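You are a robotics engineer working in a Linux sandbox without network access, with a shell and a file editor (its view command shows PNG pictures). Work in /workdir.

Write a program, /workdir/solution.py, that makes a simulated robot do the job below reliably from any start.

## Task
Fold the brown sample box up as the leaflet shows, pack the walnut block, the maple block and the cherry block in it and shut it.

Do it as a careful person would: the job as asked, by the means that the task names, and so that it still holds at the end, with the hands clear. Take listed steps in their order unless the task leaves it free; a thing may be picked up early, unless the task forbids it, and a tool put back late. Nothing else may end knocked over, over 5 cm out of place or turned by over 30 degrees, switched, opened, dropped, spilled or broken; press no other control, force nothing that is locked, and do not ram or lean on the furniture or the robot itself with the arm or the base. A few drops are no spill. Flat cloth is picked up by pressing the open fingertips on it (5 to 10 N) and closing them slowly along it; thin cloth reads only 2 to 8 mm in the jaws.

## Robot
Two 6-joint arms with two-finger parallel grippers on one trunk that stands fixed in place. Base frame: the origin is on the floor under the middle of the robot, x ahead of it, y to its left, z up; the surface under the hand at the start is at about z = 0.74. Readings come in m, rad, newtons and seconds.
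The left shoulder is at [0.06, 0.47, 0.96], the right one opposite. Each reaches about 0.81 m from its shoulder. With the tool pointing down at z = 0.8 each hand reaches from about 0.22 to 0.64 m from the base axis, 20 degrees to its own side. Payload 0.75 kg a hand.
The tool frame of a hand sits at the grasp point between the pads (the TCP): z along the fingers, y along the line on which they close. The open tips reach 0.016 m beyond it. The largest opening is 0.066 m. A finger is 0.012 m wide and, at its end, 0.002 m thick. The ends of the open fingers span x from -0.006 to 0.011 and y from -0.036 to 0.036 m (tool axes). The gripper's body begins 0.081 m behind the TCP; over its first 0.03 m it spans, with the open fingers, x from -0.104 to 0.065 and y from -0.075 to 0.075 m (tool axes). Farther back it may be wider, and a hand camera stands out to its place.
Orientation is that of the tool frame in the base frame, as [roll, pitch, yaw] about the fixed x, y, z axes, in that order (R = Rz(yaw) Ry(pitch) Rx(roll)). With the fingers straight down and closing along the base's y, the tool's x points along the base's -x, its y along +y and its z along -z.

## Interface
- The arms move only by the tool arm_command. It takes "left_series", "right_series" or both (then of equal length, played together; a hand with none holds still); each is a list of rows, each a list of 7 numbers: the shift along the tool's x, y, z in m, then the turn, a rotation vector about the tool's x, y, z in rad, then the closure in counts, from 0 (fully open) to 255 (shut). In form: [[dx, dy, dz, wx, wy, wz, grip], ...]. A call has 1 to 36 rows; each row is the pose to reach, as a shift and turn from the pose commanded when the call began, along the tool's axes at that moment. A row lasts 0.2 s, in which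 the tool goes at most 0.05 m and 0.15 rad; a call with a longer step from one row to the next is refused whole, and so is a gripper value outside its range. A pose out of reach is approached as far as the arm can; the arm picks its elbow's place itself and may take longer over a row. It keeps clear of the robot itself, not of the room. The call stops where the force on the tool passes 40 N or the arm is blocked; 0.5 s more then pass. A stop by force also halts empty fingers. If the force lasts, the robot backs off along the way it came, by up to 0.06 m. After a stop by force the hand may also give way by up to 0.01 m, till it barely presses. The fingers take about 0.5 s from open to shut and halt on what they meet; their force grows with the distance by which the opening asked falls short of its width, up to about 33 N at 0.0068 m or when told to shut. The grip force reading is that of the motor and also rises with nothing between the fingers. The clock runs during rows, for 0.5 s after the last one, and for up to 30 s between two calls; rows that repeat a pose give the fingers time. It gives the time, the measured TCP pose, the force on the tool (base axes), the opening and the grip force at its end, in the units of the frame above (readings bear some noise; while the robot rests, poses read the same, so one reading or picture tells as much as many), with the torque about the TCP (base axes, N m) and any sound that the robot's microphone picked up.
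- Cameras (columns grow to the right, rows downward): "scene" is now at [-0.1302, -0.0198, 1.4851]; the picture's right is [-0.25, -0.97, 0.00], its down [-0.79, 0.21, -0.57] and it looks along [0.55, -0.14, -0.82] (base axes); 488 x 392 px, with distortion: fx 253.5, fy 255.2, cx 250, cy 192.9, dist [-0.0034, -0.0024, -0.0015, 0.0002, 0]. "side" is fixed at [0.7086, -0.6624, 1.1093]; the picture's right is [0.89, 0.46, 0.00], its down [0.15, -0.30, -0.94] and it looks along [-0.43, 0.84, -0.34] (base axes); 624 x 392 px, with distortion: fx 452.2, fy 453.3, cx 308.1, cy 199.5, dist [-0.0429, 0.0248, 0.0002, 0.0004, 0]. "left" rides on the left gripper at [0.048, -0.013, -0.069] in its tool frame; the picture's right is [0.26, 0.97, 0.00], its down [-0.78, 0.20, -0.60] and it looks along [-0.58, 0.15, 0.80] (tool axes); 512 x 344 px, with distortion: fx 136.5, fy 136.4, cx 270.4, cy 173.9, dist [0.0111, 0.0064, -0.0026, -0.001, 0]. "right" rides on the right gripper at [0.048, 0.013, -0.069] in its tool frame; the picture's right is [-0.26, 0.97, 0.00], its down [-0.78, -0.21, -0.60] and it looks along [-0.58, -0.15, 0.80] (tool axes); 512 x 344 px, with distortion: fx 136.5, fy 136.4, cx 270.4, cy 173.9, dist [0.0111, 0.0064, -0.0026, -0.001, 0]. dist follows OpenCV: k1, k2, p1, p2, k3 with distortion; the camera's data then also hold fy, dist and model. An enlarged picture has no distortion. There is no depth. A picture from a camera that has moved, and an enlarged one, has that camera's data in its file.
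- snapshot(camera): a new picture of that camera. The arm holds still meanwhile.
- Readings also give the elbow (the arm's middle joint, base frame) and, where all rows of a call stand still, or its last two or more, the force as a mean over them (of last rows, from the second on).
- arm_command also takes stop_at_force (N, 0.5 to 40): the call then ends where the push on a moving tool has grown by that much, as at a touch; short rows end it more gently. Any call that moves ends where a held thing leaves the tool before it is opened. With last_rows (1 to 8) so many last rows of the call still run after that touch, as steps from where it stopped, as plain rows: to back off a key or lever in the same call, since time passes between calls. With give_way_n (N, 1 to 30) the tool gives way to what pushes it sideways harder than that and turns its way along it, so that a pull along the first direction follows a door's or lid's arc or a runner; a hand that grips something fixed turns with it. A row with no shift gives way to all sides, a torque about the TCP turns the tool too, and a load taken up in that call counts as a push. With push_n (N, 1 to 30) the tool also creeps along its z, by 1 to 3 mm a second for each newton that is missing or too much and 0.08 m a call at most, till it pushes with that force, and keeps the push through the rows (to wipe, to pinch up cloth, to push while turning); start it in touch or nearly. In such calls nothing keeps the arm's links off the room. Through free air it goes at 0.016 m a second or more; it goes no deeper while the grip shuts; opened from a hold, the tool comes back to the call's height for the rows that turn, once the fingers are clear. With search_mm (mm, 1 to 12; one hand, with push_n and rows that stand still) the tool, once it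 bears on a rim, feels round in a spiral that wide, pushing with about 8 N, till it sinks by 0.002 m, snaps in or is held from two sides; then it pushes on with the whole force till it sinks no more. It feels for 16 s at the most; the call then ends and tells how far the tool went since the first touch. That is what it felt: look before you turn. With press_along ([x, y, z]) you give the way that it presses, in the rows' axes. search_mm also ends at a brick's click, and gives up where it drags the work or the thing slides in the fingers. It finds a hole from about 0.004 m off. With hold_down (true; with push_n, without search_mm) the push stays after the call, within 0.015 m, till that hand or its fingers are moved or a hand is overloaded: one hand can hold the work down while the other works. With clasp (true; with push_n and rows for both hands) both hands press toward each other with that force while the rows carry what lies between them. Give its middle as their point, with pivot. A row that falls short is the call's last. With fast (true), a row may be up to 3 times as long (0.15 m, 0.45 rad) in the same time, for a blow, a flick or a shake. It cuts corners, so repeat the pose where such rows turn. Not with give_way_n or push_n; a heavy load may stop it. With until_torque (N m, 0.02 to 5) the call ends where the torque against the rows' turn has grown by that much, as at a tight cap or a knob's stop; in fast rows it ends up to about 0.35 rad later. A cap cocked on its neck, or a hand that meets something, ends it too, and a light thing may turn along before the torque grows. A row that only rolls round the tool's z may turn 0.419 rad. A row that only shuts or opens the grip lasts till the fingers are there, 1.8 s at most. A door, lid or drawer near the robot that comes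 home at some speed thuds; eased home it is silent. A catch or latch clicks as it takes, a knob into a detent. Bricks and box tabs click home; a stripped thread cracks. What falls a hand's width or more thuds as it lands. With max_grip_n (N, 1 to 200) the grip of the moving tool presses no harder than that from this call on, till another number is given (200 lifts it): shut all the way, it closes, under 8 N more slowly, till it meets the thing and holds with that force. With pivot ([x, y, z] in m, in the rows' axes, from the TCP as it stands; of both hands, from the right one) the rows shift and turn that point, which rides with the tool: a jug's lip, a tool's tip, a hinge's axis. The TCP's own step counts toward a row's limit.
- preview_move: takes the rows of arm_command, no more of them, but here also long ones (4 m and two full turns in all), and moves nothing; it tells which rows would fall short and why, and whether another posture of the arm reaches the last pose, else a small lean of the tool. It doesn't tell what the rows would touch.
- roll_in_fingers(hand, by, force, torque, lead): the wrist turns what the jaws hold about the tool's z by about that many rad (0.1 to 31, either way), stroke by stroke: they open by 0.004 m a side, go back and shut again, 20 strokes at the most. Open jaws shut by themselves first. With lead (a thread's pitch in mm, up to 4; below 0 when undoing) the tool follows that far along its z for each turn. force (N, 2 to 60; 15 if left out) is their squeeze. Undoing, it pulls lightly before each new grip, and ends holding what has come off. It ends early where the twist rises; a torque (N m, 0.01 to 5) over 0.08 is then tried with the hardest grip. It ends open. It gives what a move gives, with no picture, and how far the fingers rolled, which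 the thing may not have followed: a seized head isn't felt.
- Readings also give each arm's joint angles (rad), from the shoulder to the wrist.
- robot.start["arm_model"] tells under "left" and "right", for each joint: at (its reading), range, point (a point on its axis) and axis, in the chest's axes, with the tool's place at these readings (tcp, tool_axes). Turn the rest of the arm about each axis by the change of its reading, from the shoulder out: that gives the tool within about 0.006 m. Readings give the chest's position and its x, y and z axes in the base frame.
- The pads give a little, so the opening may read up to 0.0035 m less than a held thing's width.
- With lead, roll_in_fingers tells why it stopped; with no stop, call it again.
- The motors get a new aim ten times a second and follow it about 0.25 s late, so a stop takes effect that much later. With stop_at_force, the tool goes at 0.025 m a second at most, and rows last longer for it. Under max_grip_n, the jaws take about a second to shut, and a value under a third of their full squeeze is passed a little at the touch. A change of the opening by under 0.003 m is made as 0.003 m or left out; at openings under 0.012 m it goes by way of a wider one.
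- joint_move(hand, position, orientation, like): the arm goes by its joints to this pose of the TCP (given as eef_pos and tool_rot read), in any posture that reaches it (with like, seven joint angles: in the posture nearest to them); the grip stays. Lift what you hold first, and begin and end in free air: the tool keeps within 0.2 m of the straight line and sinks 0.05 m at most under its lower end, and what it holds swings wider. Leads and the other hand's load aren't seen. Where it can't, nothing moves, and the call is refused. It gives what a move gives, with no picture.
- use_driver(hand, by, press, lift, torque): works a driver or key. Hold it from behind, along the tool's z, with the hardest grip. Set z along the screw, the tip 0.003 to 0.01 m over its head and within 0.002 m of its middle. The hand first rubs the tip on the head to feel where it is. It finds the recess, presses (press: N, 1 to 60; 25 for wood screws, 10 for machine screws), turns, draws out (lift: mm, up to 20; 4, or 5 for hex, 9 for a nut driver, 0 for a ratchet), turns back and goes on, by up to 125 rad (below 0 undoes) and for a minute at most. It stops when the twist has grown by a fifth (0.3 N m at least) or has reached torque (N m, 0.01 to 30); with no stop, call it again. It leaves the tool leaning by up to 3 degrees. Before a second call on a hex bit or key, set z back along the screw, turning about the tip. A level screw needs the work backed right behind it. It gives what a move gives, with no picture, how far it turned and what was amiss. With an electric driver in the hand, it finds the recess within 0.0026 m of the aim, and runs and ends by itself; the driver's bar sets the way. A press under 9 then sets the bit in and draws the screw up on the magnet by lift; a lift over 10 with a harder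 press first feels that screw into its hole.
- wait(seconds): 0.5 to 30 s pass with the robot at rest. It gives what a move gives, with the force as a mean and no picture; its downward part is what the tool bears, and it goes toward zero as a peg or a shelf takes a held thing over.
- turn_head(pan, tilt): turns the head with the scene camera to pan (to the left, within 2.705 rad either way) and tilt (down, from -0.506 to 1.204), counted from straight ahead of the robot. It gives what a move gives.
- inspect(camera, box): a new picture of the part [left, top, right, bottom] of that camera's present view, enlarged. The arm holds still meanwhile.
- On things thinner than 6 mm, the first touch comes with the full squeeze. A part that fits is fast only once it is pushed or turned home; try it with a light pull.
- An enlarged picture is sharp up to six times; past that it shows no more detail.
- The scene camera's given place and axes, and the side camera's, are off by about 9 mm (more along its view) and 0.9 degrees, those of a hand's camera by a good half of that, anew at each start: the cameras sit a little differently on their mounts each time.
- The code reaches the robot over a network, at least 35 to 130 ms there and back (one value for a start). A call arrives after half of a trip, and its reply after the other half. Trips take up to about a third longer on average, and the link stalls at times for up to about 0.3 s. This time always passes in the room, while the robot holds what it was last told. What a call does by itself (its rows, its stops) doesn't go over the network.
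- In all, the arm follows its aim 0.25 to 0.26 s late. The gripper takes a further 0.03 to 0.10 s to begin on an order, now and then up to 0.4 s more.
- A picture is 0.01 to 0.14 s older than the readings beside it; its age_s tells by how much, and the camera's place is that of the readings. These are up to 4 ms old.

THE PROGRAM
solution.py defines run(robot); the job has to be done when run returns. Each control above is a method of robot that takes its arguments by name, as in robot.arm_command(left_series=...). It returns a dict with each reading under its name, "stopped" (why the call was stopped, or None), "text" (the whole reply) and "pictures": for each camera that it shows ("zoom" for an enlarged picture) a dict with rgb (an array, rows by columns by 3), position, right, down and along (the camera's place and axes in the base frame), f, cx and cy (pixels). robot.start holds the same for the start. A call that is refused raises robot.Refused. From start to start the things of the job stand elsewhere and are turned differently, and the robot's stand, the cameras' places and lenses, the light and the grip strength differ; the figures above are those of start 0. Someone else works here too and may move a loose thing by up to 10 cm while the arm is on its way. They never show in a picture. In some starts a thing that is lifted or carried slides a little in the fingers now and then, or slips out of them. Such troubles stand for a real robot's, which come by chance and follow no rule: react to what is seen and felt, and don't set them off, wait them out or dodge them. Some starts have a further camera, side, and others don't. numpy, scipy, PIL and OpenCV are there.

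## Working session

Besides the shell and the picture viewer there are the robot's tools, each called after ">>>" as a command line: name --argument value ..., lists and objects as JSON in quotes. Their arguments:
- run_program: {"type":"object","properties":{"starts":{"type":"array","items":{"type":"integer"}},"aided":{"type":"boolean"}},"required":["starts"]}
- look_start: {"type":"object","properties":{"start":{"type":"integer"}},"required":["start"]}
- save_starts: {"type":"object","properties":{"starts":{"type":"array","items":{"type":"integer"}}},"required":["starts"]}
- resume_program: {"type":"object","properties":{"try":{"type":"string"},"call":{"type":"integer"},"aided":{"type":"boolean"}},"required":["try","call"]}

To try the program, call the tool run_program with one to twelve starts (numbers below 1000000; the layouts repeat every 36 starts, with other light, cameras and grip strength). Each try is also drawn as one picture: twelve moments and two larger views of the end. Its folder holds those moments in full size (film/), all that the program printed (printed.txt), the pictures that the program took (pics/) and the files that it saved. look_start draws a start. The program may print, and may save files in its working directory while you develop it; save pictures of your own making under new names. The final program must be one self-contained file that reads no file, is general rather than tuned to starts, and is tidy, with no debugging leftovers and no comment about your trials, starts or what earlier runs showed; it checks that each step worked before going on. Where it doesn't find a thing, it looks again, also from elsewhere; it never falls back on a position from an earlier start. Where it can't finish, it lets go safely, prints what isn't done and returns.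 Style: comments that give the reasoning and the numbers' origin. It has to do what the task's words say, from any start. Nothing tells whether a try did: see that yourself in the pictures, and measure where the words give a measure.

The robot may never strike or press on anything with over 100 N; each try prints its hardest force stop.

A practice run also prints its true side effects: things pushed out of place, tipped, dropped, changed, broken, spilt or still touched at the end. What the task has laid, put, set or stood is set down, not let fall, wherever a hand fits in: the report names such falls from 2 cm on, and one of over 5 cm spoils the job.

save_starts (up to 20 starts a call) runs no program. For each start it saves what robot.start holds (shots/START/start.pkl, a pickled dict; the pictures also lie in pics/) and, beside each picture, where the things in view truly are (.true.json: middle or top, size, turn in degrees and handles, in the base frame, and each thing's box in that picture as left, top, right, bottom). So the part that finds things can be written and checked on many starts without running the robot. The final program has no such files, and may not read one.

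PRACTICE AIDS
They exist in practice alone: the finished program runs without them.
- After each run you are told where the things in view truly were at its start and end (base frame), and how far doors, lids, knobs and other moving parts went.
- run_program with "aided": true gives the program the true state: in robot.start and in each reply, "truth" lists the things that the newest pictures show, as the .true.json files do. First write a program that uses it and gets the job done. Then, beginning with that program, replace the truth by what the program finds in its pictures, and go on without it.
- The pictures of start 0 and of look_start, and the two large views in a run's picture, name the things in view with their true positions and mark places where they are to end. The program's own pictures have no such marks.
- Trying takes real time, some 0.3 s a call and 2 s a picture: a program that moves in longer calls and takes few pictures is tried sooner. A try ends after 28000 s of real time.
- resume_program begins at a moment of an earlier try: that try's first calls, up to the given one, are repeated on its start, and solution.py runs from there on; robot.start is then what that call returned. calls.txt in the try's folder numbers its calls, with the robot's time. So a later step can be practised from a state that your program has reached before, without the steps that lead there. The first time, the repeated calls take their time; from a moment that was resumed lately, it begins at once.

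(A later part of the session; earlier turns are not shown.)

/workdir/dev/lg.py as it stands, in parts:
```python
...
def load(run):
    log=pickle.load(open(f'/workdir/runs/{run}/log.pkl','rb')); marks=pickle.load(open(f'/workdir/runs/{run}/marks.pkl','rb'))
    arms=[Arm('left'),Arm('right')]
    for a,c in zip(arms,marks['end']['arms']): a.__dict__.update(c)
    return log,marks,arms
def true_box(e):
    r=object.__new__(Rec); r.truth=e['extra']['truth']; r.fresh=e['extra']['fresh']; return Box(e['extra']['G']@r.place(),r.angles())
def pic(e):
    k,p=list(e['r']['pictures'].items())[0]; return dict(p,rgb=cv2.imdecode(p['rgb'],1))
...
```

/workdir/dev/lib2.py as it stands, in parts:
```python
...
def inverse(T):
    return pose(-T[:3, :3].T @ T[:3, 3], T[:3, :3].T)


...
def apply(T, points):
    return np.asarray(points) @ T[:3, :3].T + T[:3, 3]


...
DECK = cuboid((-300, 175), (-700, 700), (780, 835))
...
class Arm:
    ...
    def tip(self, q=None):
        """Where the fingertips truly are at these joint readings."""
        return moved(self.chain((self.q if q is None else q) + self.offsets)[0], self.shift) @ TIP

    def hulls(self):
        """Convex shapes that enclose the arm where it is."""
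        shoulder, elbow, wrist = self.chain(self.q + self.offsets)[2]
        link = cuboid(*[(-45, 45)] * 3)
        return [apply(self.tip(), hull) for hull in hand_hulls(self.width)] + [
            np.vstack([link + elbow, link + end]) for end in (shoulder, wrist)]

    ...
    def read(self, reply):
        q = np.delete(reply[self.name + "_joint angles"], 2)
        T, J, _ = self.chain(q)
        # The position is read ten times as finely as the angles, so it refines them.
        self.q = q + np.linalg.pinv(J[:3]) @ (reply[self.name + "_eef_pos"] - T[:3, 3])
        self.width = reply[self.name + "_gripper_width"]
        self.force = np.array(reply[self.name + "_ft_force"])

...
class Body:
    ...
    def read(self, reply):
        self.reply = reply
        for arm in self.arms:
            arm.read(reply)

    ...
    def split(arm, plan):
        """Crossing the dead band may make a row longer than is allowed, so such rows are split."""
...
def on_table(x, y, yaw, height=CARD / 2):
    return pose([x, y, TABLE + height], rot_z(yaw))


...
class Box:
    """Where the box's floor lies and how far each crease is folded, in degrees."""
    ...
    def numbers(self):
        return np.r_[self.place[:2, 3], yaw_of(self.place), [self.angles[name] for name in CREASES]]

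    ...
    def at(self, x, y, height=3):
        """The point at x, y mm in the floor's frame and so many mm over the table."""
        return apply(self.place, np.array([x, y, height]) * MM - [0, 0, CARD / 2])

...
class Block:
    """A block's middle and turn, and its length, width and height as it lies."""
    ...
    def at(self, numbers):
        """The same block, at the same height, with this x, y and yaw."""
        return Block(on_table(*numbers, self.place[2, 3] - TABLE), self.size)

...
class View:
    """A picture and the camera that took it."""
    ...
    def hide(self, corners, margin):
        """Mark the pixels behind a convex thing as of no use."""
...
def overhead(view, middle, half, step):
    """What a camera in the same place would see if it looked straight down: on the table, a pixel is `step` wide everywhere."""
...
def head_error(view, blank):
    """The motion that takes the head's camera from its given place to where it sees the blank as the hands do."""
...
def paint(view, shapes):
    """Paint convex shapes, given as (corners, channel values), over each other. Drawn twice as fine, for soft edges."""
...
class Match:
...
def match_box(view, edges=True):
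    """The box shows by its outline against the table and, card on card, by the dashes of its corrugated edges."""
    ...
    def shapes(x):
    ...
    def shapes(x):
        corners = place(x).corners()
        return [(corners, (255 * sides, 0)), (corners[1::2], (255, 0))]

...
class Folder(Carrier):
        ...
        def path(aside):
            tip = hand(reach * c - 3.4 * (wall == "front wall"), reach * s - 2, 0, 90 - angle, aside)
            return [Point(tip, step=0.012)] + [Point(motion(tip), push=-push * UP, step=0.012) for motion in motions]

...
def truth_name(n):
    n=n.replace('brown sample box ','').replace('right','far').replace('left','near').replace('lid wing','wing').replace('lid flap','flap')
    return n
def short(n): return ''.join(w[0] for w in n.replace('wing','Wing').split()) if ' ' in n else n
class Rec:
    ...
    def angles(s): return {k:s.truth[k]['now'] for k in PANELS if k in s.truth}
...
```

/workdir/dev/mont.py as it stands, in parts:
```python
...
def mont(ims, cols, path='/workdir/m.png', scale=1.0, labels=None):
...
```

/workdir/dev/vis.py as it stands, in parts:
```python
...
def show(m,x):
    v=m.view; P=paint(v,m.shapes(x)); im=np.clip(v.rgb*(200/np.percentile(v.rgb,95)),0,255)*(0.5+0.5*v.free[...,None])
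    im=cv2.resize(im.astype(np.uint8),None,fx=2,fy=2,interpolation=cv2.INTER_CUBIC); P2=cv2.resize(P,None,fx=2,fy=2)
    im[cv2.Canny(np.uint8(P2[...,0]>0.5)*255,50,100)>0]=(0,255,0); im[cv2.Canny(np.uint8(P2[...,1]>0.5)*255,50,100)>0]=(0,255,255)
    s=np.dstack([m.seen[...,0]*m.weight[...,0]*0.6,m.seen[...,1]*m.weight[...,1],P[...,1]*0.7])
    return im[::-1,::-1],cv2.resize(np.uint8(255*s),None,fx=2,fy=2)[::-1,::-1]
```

```bash
cd /workdir && cat dev/lg.py; cat dev/mont.py; cat dev/vis.py; sed -n '/== pack/,$p' runs/045_start5/out.txt | cut -c1-220 | head -50; sed -n '/== pack/,/== shut/p' runs/045_start1/out.txt | cut -c1-220
```

```text
import sys,pickle
sys.path.insert(0,'/workdir/dev')
from lib2 import *
from mont import mont
def load(run):
    log=pickle.load(open(f'/workdir/runs/{run}/log.pkl','rb')); marks=pickle.load(open(f'/workdir/runs/{run}/marks.pkl','rb'))
    arms=[Arm('left'),Arm('right')]
    for a,c in zip(arms,marks['end']['arms']): a.__dict__.update(c)
    return log,marks,arms
def true_box(e):
    r=object.__new__(Rec); r.truth=e['extra']['truth']; r.fresh=e['extra']['fresh']; return Box(e['extra']['G']@r.place(),r.angles())
def pic(e):
    k,p=list(e['r']['pictures'].items())[0]; return dict(p,rgb=cv2.imdecode(p['rgb'],1))
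def pics(run,ns,cols=3,scale=1.0):
    log=load(run)[0]; es=[e for e in log if e['n'] in ns and e['r'].get('pictures')]
    mont([pic(e)['rgb'] for e in es],cols,labels=[e['n'] for e in es],scale=scale)
if __name__=='__main__':
    if sys.argv[1]=='p':
        ns=[int(x) for x in sys.argv[3:]] if '-' not in sys.argv[3] else range(int(sys.argv[3].split('-')[0]),int(sys.argv[3].split('-')[1])+1)
        pics(sys.argv[2],ns,int(os.environ.get('C',3)),float(os.environ.get('S',1)))
    else:
        run,k,name,lo,hi=sys.argv[1:6]; log,marks,arms=load(run); arm=arms['lr'.index(k)]; box=None
        for e in log:
            if e['extra'] and e['extra']['G'] is not None: box=true_box(e)
            if int(lo)<=e['n']<=int(hi) and e['call']=='arm_command' and arm.name+'_series' in e['args']:
                arm.read(e['r']); T=inverse(box.crease(name))@arm.tip(); f=np.sign(T[0,1])
                t=[(T[:3,3]+s*f*T[:3,1]*arm.width/2)[[0,2]]*1e3 for s in(-1,1)]
                print(e['n'],len(e['args'][arm.name+'_series']),'in',t[0].round(1),'out',t[1].round(1),'w %.1f'%(arm.width*1e3),'cmd %.1f'%(66*(1-e['args'][arm.name+'_series'][-1][6]/255)),'g',e['r'][arm.name+'_gripper_force'],'F',arm.force,'M',e['r'][arm.name+'_torque'])
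import numpy as np, cv2
def mont(ims, cols, path='/workdir/m.png', scale=1.0, labels=None):
    ims=[cv2.resize(i,None,fx=scale,fy=scale,interpolation=cv2.INTER_CUBIC if scale>1 else cv2.INTER_AREA) if scale!=1 else i for i in ims]
    h=max(i.shape[0] for i in ims); w=max(i.shape[1] for i in ims)
    rows=(len(ims)+cols-1)//cols
    M=np.zeros((rows*h,cols*w,3),np.uint8)
    for k,i in enumerate(ims):
        y,x=(k//cols)*h,(k%cols)*w
        M[y:y+i.shape[0],x:x+i.shape[1]]=i[...,:3]
        if labels is not None: cv2.putText(M,str(labels[k]),(x+3,y+14),0,0.45,(255,255,0),1,cv2.LINE_AA)
    cv2.imwrite(path,M[...,::-1])
import sys,glob,time
sys.path.insert(0,'/workdir/dev')
from lg import *
def head_fix(log):
    e=[e for e in log if e['tag']=='begin' and e['call']=='inspect' and e['why']][0]
    B=true_box(e).place; v=View(pic(e)); v.hide(DECK,4)
    X,info,n,share=search_blank(v,inverse(v.pose)@B)
    root=np.linalg.cholesky(np.linalg.inv(0.4*np.linalg.inv(info+np.eye(6))+np.diag([0.0004**2]*3+[0.0004**2]*3))).T
    sp=np.array([.007,.007,.012,.012,.012,.012])
    f=least_squares(lambda x:np.r_[x,root@untwist(X@inverse(B)@v.told@twist(x*sp))],np.zeros(6),method='lm')
    return twist(f.x*sp),n,share,f.x*sp
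def view_of(e,fix,arms,blocks=True):
    v=View(pic(e)); v.pose=v.told@fix; v.hide(DECK,3)
    for a,q,w in zip(arms,e['extra']['q'],e['extra']['width']):
        a.q,a.width=q,w
        for h in a.hulls(): v.hide(h,5)
    for n in BLOCKS if blocks else (): v.hide(true_block(e,n).corners(),4)
    return v
def true_block(e,n):
    b=e['extra']['truth'][n+' block']; return Block(e['extra']['G']@on_table(*b['centre'][:2],np.radians(b['yaw']),b['centre'][2]-TABLE))
def loose_of(e):
    l=e['why'][1]
    if not l or e['why'][2]!='until': return ()
    n=l[0]
    if 'side' in n: return (n,n.replace('side','front ear'),n.replace('side','back ear'))
    return {'inner wall':('front wall','wall top','inner wall'),'back wall':('back wall','lid'),'lid':('back wall','lid','flap')}.get(n,(n,))
def show(m,x):
    v=m.view; P=paint(v,m.shapes(x)); im=np.clip(v.rgb*(200/np.percentile(v.rgb,95)),0,255)*(0.5+0.5*v.free[...,None])
    im=cv2.resize(im.astype(np.uint8),None,fx=2,fy=2,interpolation=cv2.INTER_CUBIC); P2=cv2.resize(P,None,fx=2,fy=2)
    im[cv2.Canny(np.uint8(P2[...,0]>0.5)*255,50,100)>0]=(0,255,0); im[cv2.Canny(np.uint8(P2[...,1]>0.5)*255,50,100)>0]=(0,255,255)
    s=np.dstack([m.seen[...,0]*m.weight[...,0]*0.6,m.seen[...,1]*m.weight[...,1],P[...,1]*0.7])
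    return im[::-1,::-1],cv2.resize(np.uint8(255*s),None,fx=2,fy=2)[::-1,::-1]
== pack
    blocks 505 w 0.398 -0.340 -0 e(-4 2 0 -1) m 0.401 -0.421 1 e(-2 0 0 -0) c 0.530 -0.340 -1 e(1 -1 0 0)
      hover 507 w r e(-2 1 0 -0) 
setback: the walnut block is not in the fingers
    blocks 518 w 0.387 -0.286 0 e(-2 1 0 -1) m 0.401 -0.421 0 e(-2 0 0 -0) c 0.529 -0.340 -1 e(2 -1 0 0)
      hover 520 w r e(-2 1 0 -0) 
      held 525 w off 3 e(-2 1 -2 -1) tilt 5
    blocks 536 w 0.430 0.015 -90 e(-0 1 0 0) m 0.401 -0.421 0 e(-2 0 0 -0) c 0.529 -0.340 -1 e(2 -1 0 0)
      hover 538 m r e(-2 1 0 -1) 
    look 550 pack  moved 8 err -0.6 0.7 0.0 wt=97/87 cpu 0.5
    blocks 554 w 0.424 0.015 -90 e(-0 1 0 -0) m 0.344 0.016 -89 e(0 1 0 -1) c 0.530 -0.340 -1 e(1 -1 0 0)
      hover 556 c r e(3 0 0 1) 
      held 559 c off 5 e(6 -0 -3 1) tilt 0
      held 561 c off 4 e(5 -1 -3 -0) tilt 0
    blocks 572 w 0.430 0.015 -89 e(-1 -0 0 -2) m 0.332 0.015 84 e(-1 1 0 -1) c 0.383 0.016 -90 e(0 -0 0 -0)
      hover 574 m l e(10 -1 9 -2) edge
    look 579 pack  moved 10 err 0.3 -2.3 1.8 wt=97/87 nbe=94/86 cpu 0.6
    blocks 583 w 0.427 0.023 -91 e(-0 0 0 1) m 0.322 0.031 75 e(-24 4 0 -7) c 0.380 0.026 -93 e(1 -0 0 -0)
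setback: the maple block is no longer where it was
    blocks 594 w 0.426 0.023 -91 e(-1 0 0 1) m 0.322 0.032 75 e(-23 4 0 -7) c 0.380 0.026 -93 e(1 -0 0 -0)
setback: the maple block is no longer where it was
    blocks 605 w 0.427 0.023 -91 e(-0 0 0 1) m 0.322 0.033 75 e(-22 4 0 -7) c 0.380 0.026 -93 e(1 -0 0 -0)
setback: the maple block is no longer where it was
    blocks 622 w 0.426 0.023 -91 e(-0 0 0 1) c 0.380 0.026 -93 e(1 -0 0 -0)
Traceback (most recent call last):
  File "solution.py", line 1993, in play
    getattr(job,step)() if isinstance(step,str) else step(job)
    ~~~~~~~~~~~~~~~~~^^
  File "solution.py", line 1793, in pack
    return self.need_all_blocks()
           ~~~~~~~~~~~~~~~~~~~~^^
  File "solution.py", line 1407, in need_all_blocks
    raise Trouble(f"the {name} block cannot be found")
<run_path>.Trouble: the maple block cannot be found
MARK end 622 t 1271
== pack
    blocks 458 w 0.528 -0.338 -2 e(-1 2 0 0) m 0.400 -0.420 -0 e(-1 -1 0 1) c 0.401 -0.340 0 e(-0 -1 0 0)
      hover 460 w r e(-1 0 0 1) 
      held 465 w off 1 e(-1 -0 -0 0) tilt 5
    blocks 476 w 0.433 0.014 -91 e(-0 -1 0 0) m 0.400 -0.420 -0 e(-1 -1 0 1) c 0.401 -0.340 1 e(0 -1 0 1)
      hover 478 m r e(-1 -1 0 0) 
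    blocks 494 w 0.429 0.013 -91 e(0 -1 0 1) m 0.349 0.012 -89 e(0 0 0 0) c 0.401 -0.340 1 e(0 -1 0 1)
      hover 496 c r e(-0 -1 0 0) 
    blocks 512 w 0.437 0.014 -90 e(-0 -1 0 1) m 0.344 0.014 -90 e(-1 -1 0 -0) c 0.391 0.013 -90 e(0 0 0 1)
MARK pack 512 t 1085
== shut
```

View /workdir/runs/045_start1/film.png

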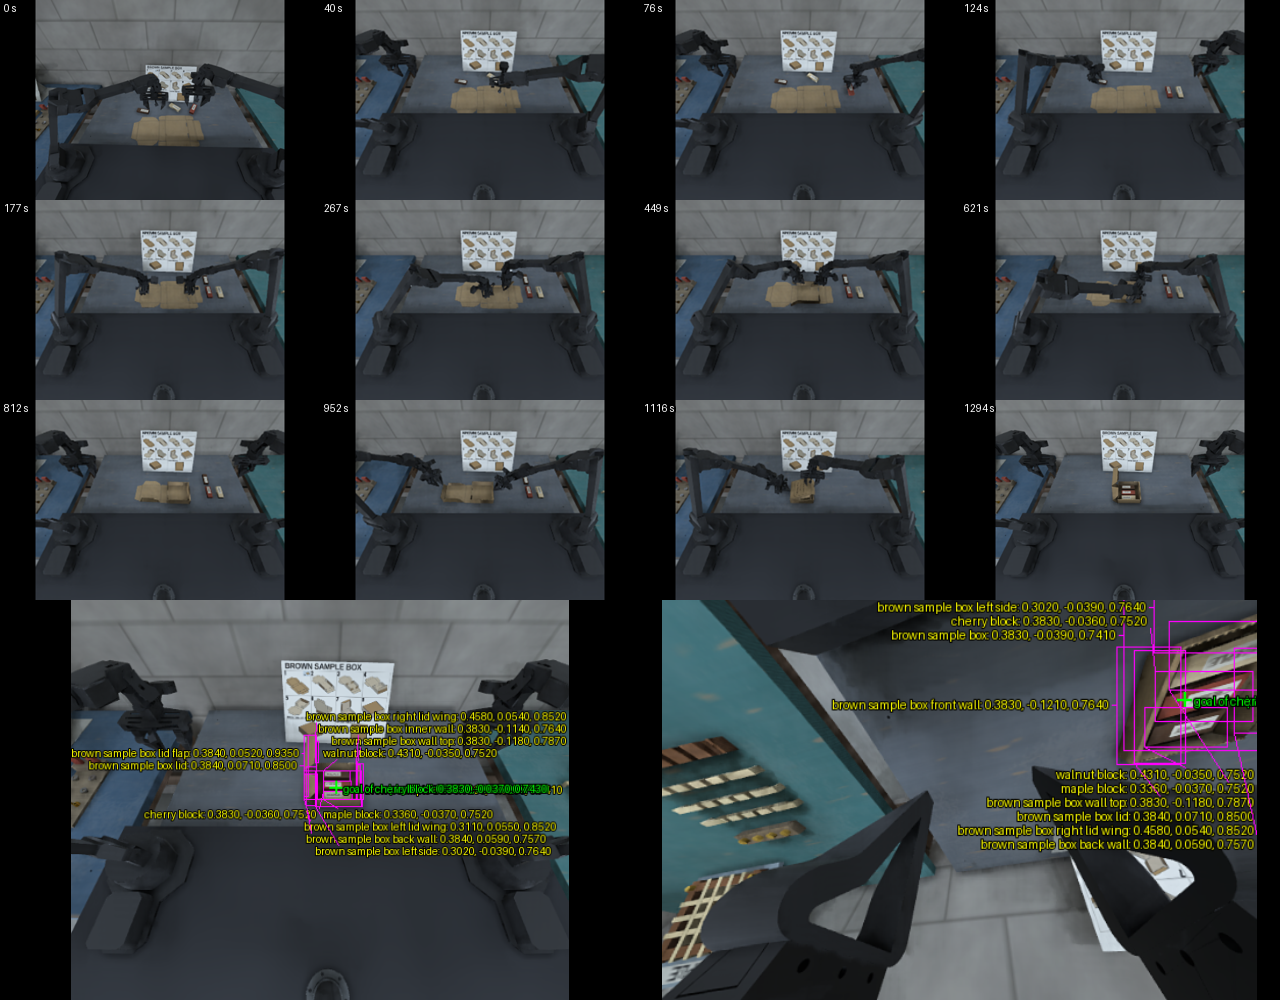

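```bash
cd /workdir && cat > dev/tr.py <<'E'
# trace of both tips in the true box frame: tr.py RUN TAG|lo-hi
import sys
sys.path.insert(0,'/workdir/dev')
from lg import *
run,sel=sys.argv[1:3]; log,marks,arms=load(run); box=None
for e in log:
    if e['extra'] and e['extra']['G'] is not None: box=true_box(e)
    ok=e['tag']==sel if not sel[0].isdigit() else int(sel.split('-')[0])<=e['n']<=int(sel.split('-')[1])
    if not ok: continue
    if e['call']!='arm_command':
        s=''
        if e['extra']: s=' box %s '%(box.numbers()[:3]*[1e3,1e3,57.3]).round(1)+' '.join('%s=%.0f'%(short(n),box.angles[n]) for n in sys.argv[3].split(','))*(len(sys.argv)>3) if len(sys.argv)>3 else ''
        print(e['n'],e['call'],e['why'] or '',s); continue
    s=''
    for arm in arms:
        k=arm.name+'_series'
        if k in e['args']:
            arm.read(e['r']); s+=' %s%d %s w%.1f F%s'%(arm.name[0],len(e['args'][k]),(apply(inverse(box.place),arm.tip()[:3,3])*1e3+[0,0,1.5]).round(0),arm.width*1e3,arm.force.round(0))
    print(e['n'],s,(e['r']['stopped'] or '')[:60])
E
python3 dev/tr.py 045_start1 513-533 "back wall,lid,flap"; echo; python3 dev/tr.py 045_start0 shut "back wall,lid,flap"; python3 dev/tr.py 045_start4 shut "back wall,lid,flap"
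```

```text
513  r11 [  2. -77.  92.] w0.0 F[-9. -7.  4.] 
514 inspect ('look', (), 'approach')  box [390.4  11.5  -0.7] bw=41 lid=6 flap=67
515  r6 [  0. -78.  48.] w0.0 F[ 3. -2. 22.] 
516 inspect ('look', (), 'hold_front')  box [390.4  11.5  -0.7] bw=41 lid=6 flap=67
517  l16 [ -3. 259. 221.] w0.0 F[-3. -0.  3.] 
518  l35 [  1.  40. 175.] w0.0 F[-11.  11.   2.] 
519  l15 [-0. 18. 88.] w0.0 F[ 3. -3.  6.] 
520  r25 [  1. -59.  96.] w45.5 F[2. 1. 6.] 
521  l15 [ 1. 88. 32.] w0.0 F[-11.  10.   5.] 
522  l20 [ 1. 86. 32.] w0.0 F[-9. 12.  5.] r20 [  2. -42.  60.] w46.2 F[13. 12. -5.] 
523  l5 [-0. 95. 31.] w0.0 F[ 11. -10.  -9.] r5 [  2. -52.  60.] w46.7 F[13. 16.  0.] 
524  r17 [  2. -54.  65.] w46.5 F[8. 8. 2.] stopped in row 4 (right hand): the held thing left the tool;
525  l13 [ 1. 95. 37.] w0.0 F[ 3. -3. -9.] r13 [  4. -60.  62.] w45.8 F[4. 2. 7.] 
526 wait  
527  r6 [  3. -60.  69.] w45.5 F[-1. -2. -9.] 
528  l6 [  5.  93. 101.] w0.0 F[-2.  1. -9.] r6 [  3. -61. 101.] w45.8 F[-0. -1. -9.] 
529 joint_move  
530 joint_move  
531  l16 [-75. 387. 259.] w0.0 F[12. -5.  2.] r16 [ -66. -412.  259.] w45.5 F[12.  4.  2.] 
532 inspect ('look', ('back wall', 'lid', 'flap'), 'shut')  box [392.4   1.5  -1.2] bw=50 lid=50 flap=56
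533  r9 [ -0. -77. 271.] w0.0 F[-12. -10.  -3.] 

536  r11 [  2. -80.  92.] w0.0 F[-10.  -8.   4.] 
537 inspect ('look', (), 'approach')  box [389.6  14.    1.5] bw=41 lid=5 flap=67
538  r5 [ -1. -78.  48.] w0.0 F[ 2. -2. 23.] 
539 inspect ('look', (), 'hold_front')  box [389.6  14.    1.5] bw=41 lid=5 flap=67
540  l17 [ -2. 264. 220.] w0.0 F[ 0. -1.  4.] 
541  l35 [ -0.  43. 174.] w0.0 F[-8.  9.  3.] 
542  l15 [ 0. 20. 90.] w0.0 F[ 2. -1.  6.] 
543  r25 [ -1. -58.  95.] w45.7 F[2. 2. 6.] 
544  l15 [ 0. 89. 31.] w0.0 F[-8.  8.  6.] 
545  l20 [ 1. 87. 32.] w0.0 F[-6.  8.  5.] r20 [  1. -40.  61.] w46.2 F[14. 12. -4.] 
546  l5 [-1. 97. 30.] w0.0 F[10. -8. -9.] r5 [  1. -52.  59.] w46.2 F[13. 14. -5.] 
547  r17 [ -0. -62.  47.] w45.7 F[-2. -3.  6.] 
548 wait  
549  r6 [  0. -61.  57.] w45.7 F[ 1.  1. -8.] 
550  l6 [-0. 97. 90.] w0.0 F[-0. -1. -9.] r6 [ -0. -61.  91.] w45.7 F[ 1.  2. -8.] 
551  l16 [-59. 388. 260.] w0.0 F[12. -4.  1.] r16 [ -83. -412.  260.] w45.7 F[13.  5.  3.] 
552 inspect ('look', ('back wall', 'lid', 'flap'), 'shut')  box [389.6  11.    1.5] bw=87 lid=93 flap=86
526  r11 [  0. -78.  92.] w0.0 F[-10.  -8.   5.] 
527 inspect ('look', (), 'approach')  box [387.2  12.8   0.1] bw=41 lid=6 flap=66
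528  r6 [ -2. -77.  48.] w0.0 F[-4. -5. 24.] 
529 inspect ('look', (), 'hold_front')  box [387.2  12.8   0.1] bw=41 lid=6 flap=66
530  l16 [ -4. 264. 221.] w0.0 F[-1.  1.  5.] 
531  l35 [ -0.  42. 174.] w0.0 F[-10.   9.   2.] 
532  l15 [ 1. 22. 89.] w0.0 F[ 2. -1.  6.] 
533  r26 [ -2. -58.  95.] w45.6 F[3. 4. 6.] 
534  l15 [-1. 89. 32.] w0.0 F[-9.  8.  5.] 
535  l20 [-1. 87. 32.] w0.0 F[-10.  11.   6.] r20 [  0. -41.  61.] w46.1 F[11. 11. -4.] 
536  l5 [-2. 97. 31.] w0.0 F[ 12.  -9. -10.] r5 [  0. -53.  58.] w46.1 F[12. 13. -5.] 
537  r17 [ -0. -61.  58.] w44.9 F[ 1.  1. 16.] 
538 wait  
539  r6 [ -1. -62.  57.] w45.6 F[-1. -1. -9.] 
540  l6 [ 1. 98. 90.] w0.0 F[-1. -0. -9.] r6 [ -2. -63.  89.] w45.6 F[ 0.  0. -8.] 
541  l16 [-67. 386. 258.] w0.0 F[12. -4.  2.] r16 [ -68. -414.  260.] w45.6 F[12.  3.  1.] 
542 inspect ('look', ('back wall', 'lid', 'flap'), 'shut')  box [387.2   9.8  -0.2] bw=87 lid=93 flap=86
```

```bash
cd /workdir && ls runs/045_start1/film runs/045_start1; sed -n '515,535p' runs/045_start1/calls.txt | cut -c1-150; python3 - <<'E'
import sys
sys.path.insert(0,'dev')
from lg import *
log=load('045_start1')[0]
for e in log:
    if e['n'] in (522,523,524,525,526,527): 
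        print(e['n'],e['r']['text'][:300].replace('\n',' | '), 'pics',list((e['r'].get('pictures') or {})))
        print('   ',[ (t['name'][17:],t.get('now')) for t in (e['r'].get('truth') or []) if 'lid' in t['name']] if isinstance(e['r'].get('truth'),list) else type(e['r'].get('truth')))
E
```

```text
runs/045_start1:
calls.txt
film
film.png
log.pkl
marks.pkl
out.txt
pics
printed.txt
solution.py

runs/045_start1/film:
00_0s.png
01_40s.png
02_76s.png
03_124s.png
04_177s.png
05_267s.png
06_449s.png
07_621s.png
08_812s.png
09_952s.png
10_1116s.png
11_1294s.png
515 1091.6 s arm_command
516 1091.7 s inspect
517 1095.8 s arm_command
518 1103.4 s arm_command
519 1107.1 s arm_command
520 1112.8 s arm_command
521 1116.4 s arm_command
522 1121.3 s arm_command
523 1122.9 s arm_command
524 1124.5 s arm_command
525 1127.8 s arm_command
526 1158.4 s wait
527 1160.2 s arm_command
528 1162.0 s arm_command
529 1162.8 s joint_move
530 1163.7 s joint_move
531 1167.6 s arm_command
532 1167.7 s inspect
533 1172.0 s arm_command
534 1172.1 s inspect
535 1176.7 s arm_command
522 time: 1121.3 | left_eef_pos: [0.3898, 0.1088, 0.788] | left_tool_rot: [3.117, -0.64, -1.582] | left_ft_force: [-9.3, 12.5, 5.1] | left_torque: [0.01, 0.19, -0.25] | left_gripper_width: 0.0 | left_gripper_force: 21.3 | left_joint angles: [0.625, 0.595, 0.0, 1.833, 1.065, 0.611, 1.306] | left_elbow: [0.2369, 0.343, 1 pics []
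    [('lid flap', 119.4), ('lid', 77.2), ('right lid wing', 101.2)]
523 time: 1122.9 | left_eef_pos: [0.3893, 0.1181, 0.7871] | left_tool_rot: [3.114, -0.641, -1.58] | left_ft_force: [10.6, -9.6, -9.4] | left_torque: [0.16, -0.32, 0.17] | left_gripper_width: 0.0 | left_gripper_force: 21.0 | left_joint angles: [0.606, 0.586, 0.0, 1.857, 1.079, 0.618, 1.272] | left_elbow: [0.2371, 0.347, pics []
    [('lid flap', 113.7), ('lid', 77.0), ('right lid wing', 101.2)]
524 time: 1124.5 | left_eef_pos: [0.3893, 0.1179, 0.7879] | left_tool_rot: [3.119, -0.644, -1.583] | left_ft_force: [1.7, -1.7, 0.4] | left_torque: [0.1, -0.05, -0.05] | left_gripper_width: 0.0 | left_gripper_force: 21.2 | left_joint angles: [0.606, 0.585, 0.0, 1.859, 1.084, 0.618, 1.264] | left_elbow: [0.2372, 0.3479, pics []
    [('lid flap', 109.6), ('lid', 78.0), ('right lid wing', 101.2)]
525 time: 1127.8 | left_eef_pos: [0.3903, 0.118, 0.7937] | left_tool_rot: [3.119, -0.642, -1.578] | left_ft_force: [2.8, -3.2, -8.6] | left_mean force: [2.58, -3.15, -9.34] | left_torque: [0.04, -0.27, 0.24] | left_gripper_width: 0.0 | left_gripper_force: 21.0 | left_joint angles: [0.606, 0.569, 0.0, 1.859, 1.065, 0.62 pics []
    [('lid flap', 54.9), ('lid', 85.9), ('right lid wing', 101.2)]
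526 time: 1158.4 | left_eef_pos: [0.3903, 0.118, 0.7938] | left_tool_rot: [3.121, -0.643, -1.578] | left_ft_force: [1.9, -2.7, -10.0] | left_mean force: [2.39, -3.04, -9.17] | left_torque: [0.05, -0.26, 0.26] | left_gripper_width: 0.0 | left_gripper_force: 21.4 | left_joint angles: [0.606, 0.569, 0.0, 1.859, 1.065, 0.6 pics []
    [('lid flap', 54.2), ('lid', 86.1), ('right lid wing', 101.2)]
527 time: 1160.2 | left_eef_pos: [0.3903, 0.118, 0.7938] | left_tool_rot: [3.121, -0.643, -1.578] | left_ft_force: [2.1, -2.9, -10.2] | left_torque: [0.03, -0.28, 0.25] | left_gripper_width: 0.0 | left_gripper_force: 21.3 | left_joint angles: [0.606, 0.569, 0.0, 1.859, 1.065, 0.62, 1.292] | left_elbow: [0.2339, 0.3489, pics []
    [('lid flap', 55.8), ('lid', 83.0), ('right lid wing', 101.2)]
```

```bash
cd /workdir && cat > dev/tk.py <<'E'
import sys,glob
sys.path.insert(0,'/workdir/dev')
from lg import *
for run in sorted(glob.glob('/workdir/runs/'+sys.argv[1]+'*')):
    run=os.path.basename(run); log,marks,arms=load(run); T={}; out=[]; G=None
    for e in log:
        if e['extra'] and e['extra']['G'] is not None: G=e['extra']['G']
        fresh={truth_name(t['name']):t for t in e['r'].get('truth') or []}; T.update(fresh)
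        if e['tag']=='shut' and e['call'] in('arm_command','wait'):
            b=T['brown sample box']; B=G@on_table(*b['centre'][:2],np.radians(b['yaw']))
            for a in arms: a.read(e['r'])
            p=apply(inverse(B),arms[1].tip()[:3,3])*1e3+[0,0,1.5]
            if T['lid']['now']>60: out.append('%d:[%s b%.0f l%.0f f%.0f|%.0f,%.0f]'%(e['n'],'%.0f'%(b['centre'][1]*1e3)+'?'*('brown sample box' not in fresh),T['back wall']['now'],T['lid']['now'],T['flap']['now'],p[1],p[2])+'S'*bool(e['r']['stopped']))
    if out: print(run,' '.join(out[:9]))
E
python3 dev/tk.py '04[345]'
```

```text
043_start0 484:[19 b91 l67 f67|-59,95] 485:[19 b91 l67 f67|-59,95] 486:[17 b91 l77 f120|-39,60] 487:[16 b91 l78 f100|-49,60] 488:[16 b87 l92 f87|-60,48] 489:[16 b87 l92 f87|-60,48] 490:[16 b87 l92 f87|-59,60] 491:[16 b87 l92 f87|-61,89] 492:[16 b87 l92 f87|-415,259]
043_start4 488:[10 b91 l67 f66|-59,95] 489:[10 b91 l67 f66|-59,95] 490:[7 b91 l76 f119|-38,61] 491:[7 b91 l78 f99|-50,60] 492:[6 b87 l93 f86|-59,47] 493:[6 b87 l93 f86|-59,46] 494:[6 b87 l93 f86|-58,59] 495:[6 b87 l93 f86|-58,92] 496:[6 b87 l93 f86|-415,257]
043_start9 528:[16 b91 l68 f67|-61,93] 529:[14 b91 l68 f67|-59,93] 530:[12 b91 l77 f118|-39,60] 531:[11 b91 l79 f100|-48,58] 532:[10 b88 l93 f87|-58,47] 533:[10 b88 l93 f86|-58,46] 534:[10 b88 l93 f86|-56,59] 535:[10 b88 l93 f86|-56,90] 536:[10 b88 l93 f86|-413,258]
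044_start10 471:[10 b91 l67 f66|-59,95] 472:[10 b91 l67 f66|-58,94] 473:[9 b91 l78 f119|-40,60] 474:[9 b91 l79 f98|-51,59] 475:[8 b88 l93 f86|-62,46] 476:[8 b88 l94 f86|-62,46] 477:[8 b88 l94 f86|-61,56] 478:[8 b88 l94 f86|-61,91] 479:[8 b88 l94 f86|-412,258]
044_start11 482:[13 b91 l68 f67|-59,94] 483:[13 b91 l68 f67|-59,93] 484:[11 b91 l77 f118|-40,60] 485:[11 b90 l78 f96|-51,59] 486:[12 b87 l88 f90|-59,57] 487:[12 b87 l93 f86|-61,46] 488:[12 b87 l93 f86|-60,58] 489:[12 b87 l93 f86|-61,91] 490:[12 b87 l93 f86|-415,260]
044_start2 541:[21 b91 l68 f67|-60,94] 542:[19 b91 l67 f67|-57,93] 543:[14 b91 l77 f127|-35,60] 544:[7 b91 l77 f120|-39,61] 545:[5 b89 l80 f102|-45,67] 546:[5 b87 l93 f86|-48,46] 547:[3 b87 l93 f87|-46,58] 548:[3 b87 l93 f87|-46,91] 549:[3 b87 l93 f87|-402,258]
044_start3 478:[11 b91 l67 f67|-58,95] 479:[11 b91 l67 f67|-58,94] 480:[10 b91 l77 f120|-41,61] 481:[9 b91 l78 f98|-51,59] 482:[9 b87 l93 f87|-60,48] 483:[9 b87 l93 f87|-60,48] 484:[8 b87 l93 f87|-60,56] 485:[8 b87 l93 f87|-60,91] 486:[8 b87 l93 f87|-414,260]
044_start6 468:[15 b91 l66 f67|-59,96] 469:[15 b91 l67 f67|-59,95] 470:[13 b91 l78 f118|-40,60] 471:[13 b91 l78 f97|-51,59] 472:[13 b87 l88 f90|-59,58] 473:[13 b87 l93 f86|-61,46] 474:[13 b87 l94 f86|-61,57] 475:[13 b87 l94 f86|-61,90] 476:[13 b87 l94 f86|-416,259]
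044_start7 509:[12 b91 l67 f68|-58,94] 510:[12 b91 l67 f68|-58,94] 511:[10 b91 l78 f119|-39,59] 512:[7 b91 l78 f106|-46,60] 513:[5 b88 l92 f87|-56,48] 514:[5 b88 l92 f87|-56,48] 515:[5 b87 l93 f87|-56,56] 516:[5 b87 l93 f87|-56,90] 517:[5 b87 l93 f87|-407,260]
044_start8 532:[19 b91 l66 f64|-61,96] 533:[19 b91 l66 f64|-60,95] 534:[17 b91 l76 f122|-40,61] 535:[16 b91 l78 f102|-50,59] 536:[16 b87 l92 f87|-60,47] 537:[16 b87 l92 f87|-60,47] 538:[16 b87 l93 f87|-60,56] 539:[16 b87 l93 f87|-61,91] 540:[16 b87 l93 f87|-412,260]
045_start0 543:[19 b91 l67 f67|-58,95] 544:[19 b91 l67 f67|-58,95] 545:[18 b90 l77 f119|-39,61] 546:[17 b91 l78 f100|-50,59] 547:[16 b87 l93 f87|-59,47] 548:[16 b87 l93 f86|-60,47] 549:[16 b87 l93 f86|-58,57] 550:[16 b87 l93 f86|-58,91] 551:[16 b87 l93 f86|-409,260]
045_start1 520:[11 b91 l67 f67|-59,96] 521:[11 b91 l67 f67|-59,94] 522:[9 b91 l77 f119|-40,60] 523:[1 b91 l77 f114|-42,60] 524:[0 b89 l78 f110|-43,65]S 525:[1 b87 l86 f55|-50,62] 526:[1 b87 l86 f54|-50,62] 527:[1 b86 l83 f56|-50,69] 528:[1 b84 l71 f56|-51,101]
045_start4 533:[7 b91 l67 f66|-58,95] 534:[7 b91 l67 f66|-58,94] 535:[5 b91 l76 f119|-39,61] 536:[4 b91 l79 f98|-50,58] 537:[4 b87 l88 f90|-58,58] 538:[4 b87 l93 f86|-59,47] 539:[4 b87 l93 f86|-59,57] 540:[4 b87 l93 f86|-60,89] 541:[4 b87 l93 f86|-411,260]
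```

```bash
cd /workdir && cat > dev/rp.py <<'E'
# replay helpers for runs made with real perception
import sys
sys.path.insert(0,'/workdir/dev')
from vis import *
def job_at(log,arms,e):
    job=object.__new__(Job); x=e['extra']; job.left,job.right=job.arms=arms
    for a,q,w in zip(arms,x['q'],x['width']): a.q,a.width=q,w
    job.box=Box(*x['box']) if x['box'] else None; job.blocks={n:Block(*b) for n,b in x['blocks'].items()}; job.leaflet=x['leaflet']; job.card=x['card']; job.head_error=x['head_error']
    def zoom(*a):
        v=View(pic(e),job.card.get('scene')); v.pose=job.head_error@v.told
        for h in [DECK,job.leaflet]+job.left.hulls()+job.right.hulls(): v.hide(h,4)
        return v
    job.zoom=zoom
    return job
def entry(log,n): return [e for e in log if e['n']==n][0]
E
python3 - <<'E'
import sys
sys.path.insert(0,'dev')
from rp import *
ims=[]
for run,n in (('045_start2',56),('045_start7',74),('045_start9',88)):
    log,marks,arms=load(run); e=entry(log,n); job=job_at(log,arms,e); v=job.zoom()
    m=match_box(overhead(v,job.box.at(40,65),(0.22,0.28),0.0015)); x=job.box.numbers()
    P=paint(m.view,m.shapes(x))[...,0]; vis=P*m.weight[...,0]; print(vis.sum()/P.sum(),(vis*m.seen[...,0]).sum()/vis.sum())
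    ims.append(np.uint8(v.rgb*(0.6+0.4*v.free[...,None]))); ims.append(cv2.resize(show(m,x)[0].copy(),None,fx=0.66,fy=0.66))
mont(ims,2,scale=0.8)
E
```

```text
0.7015703 0.0030415165
0.69593585 0.0024191532
0.1707994 0.025930125
```

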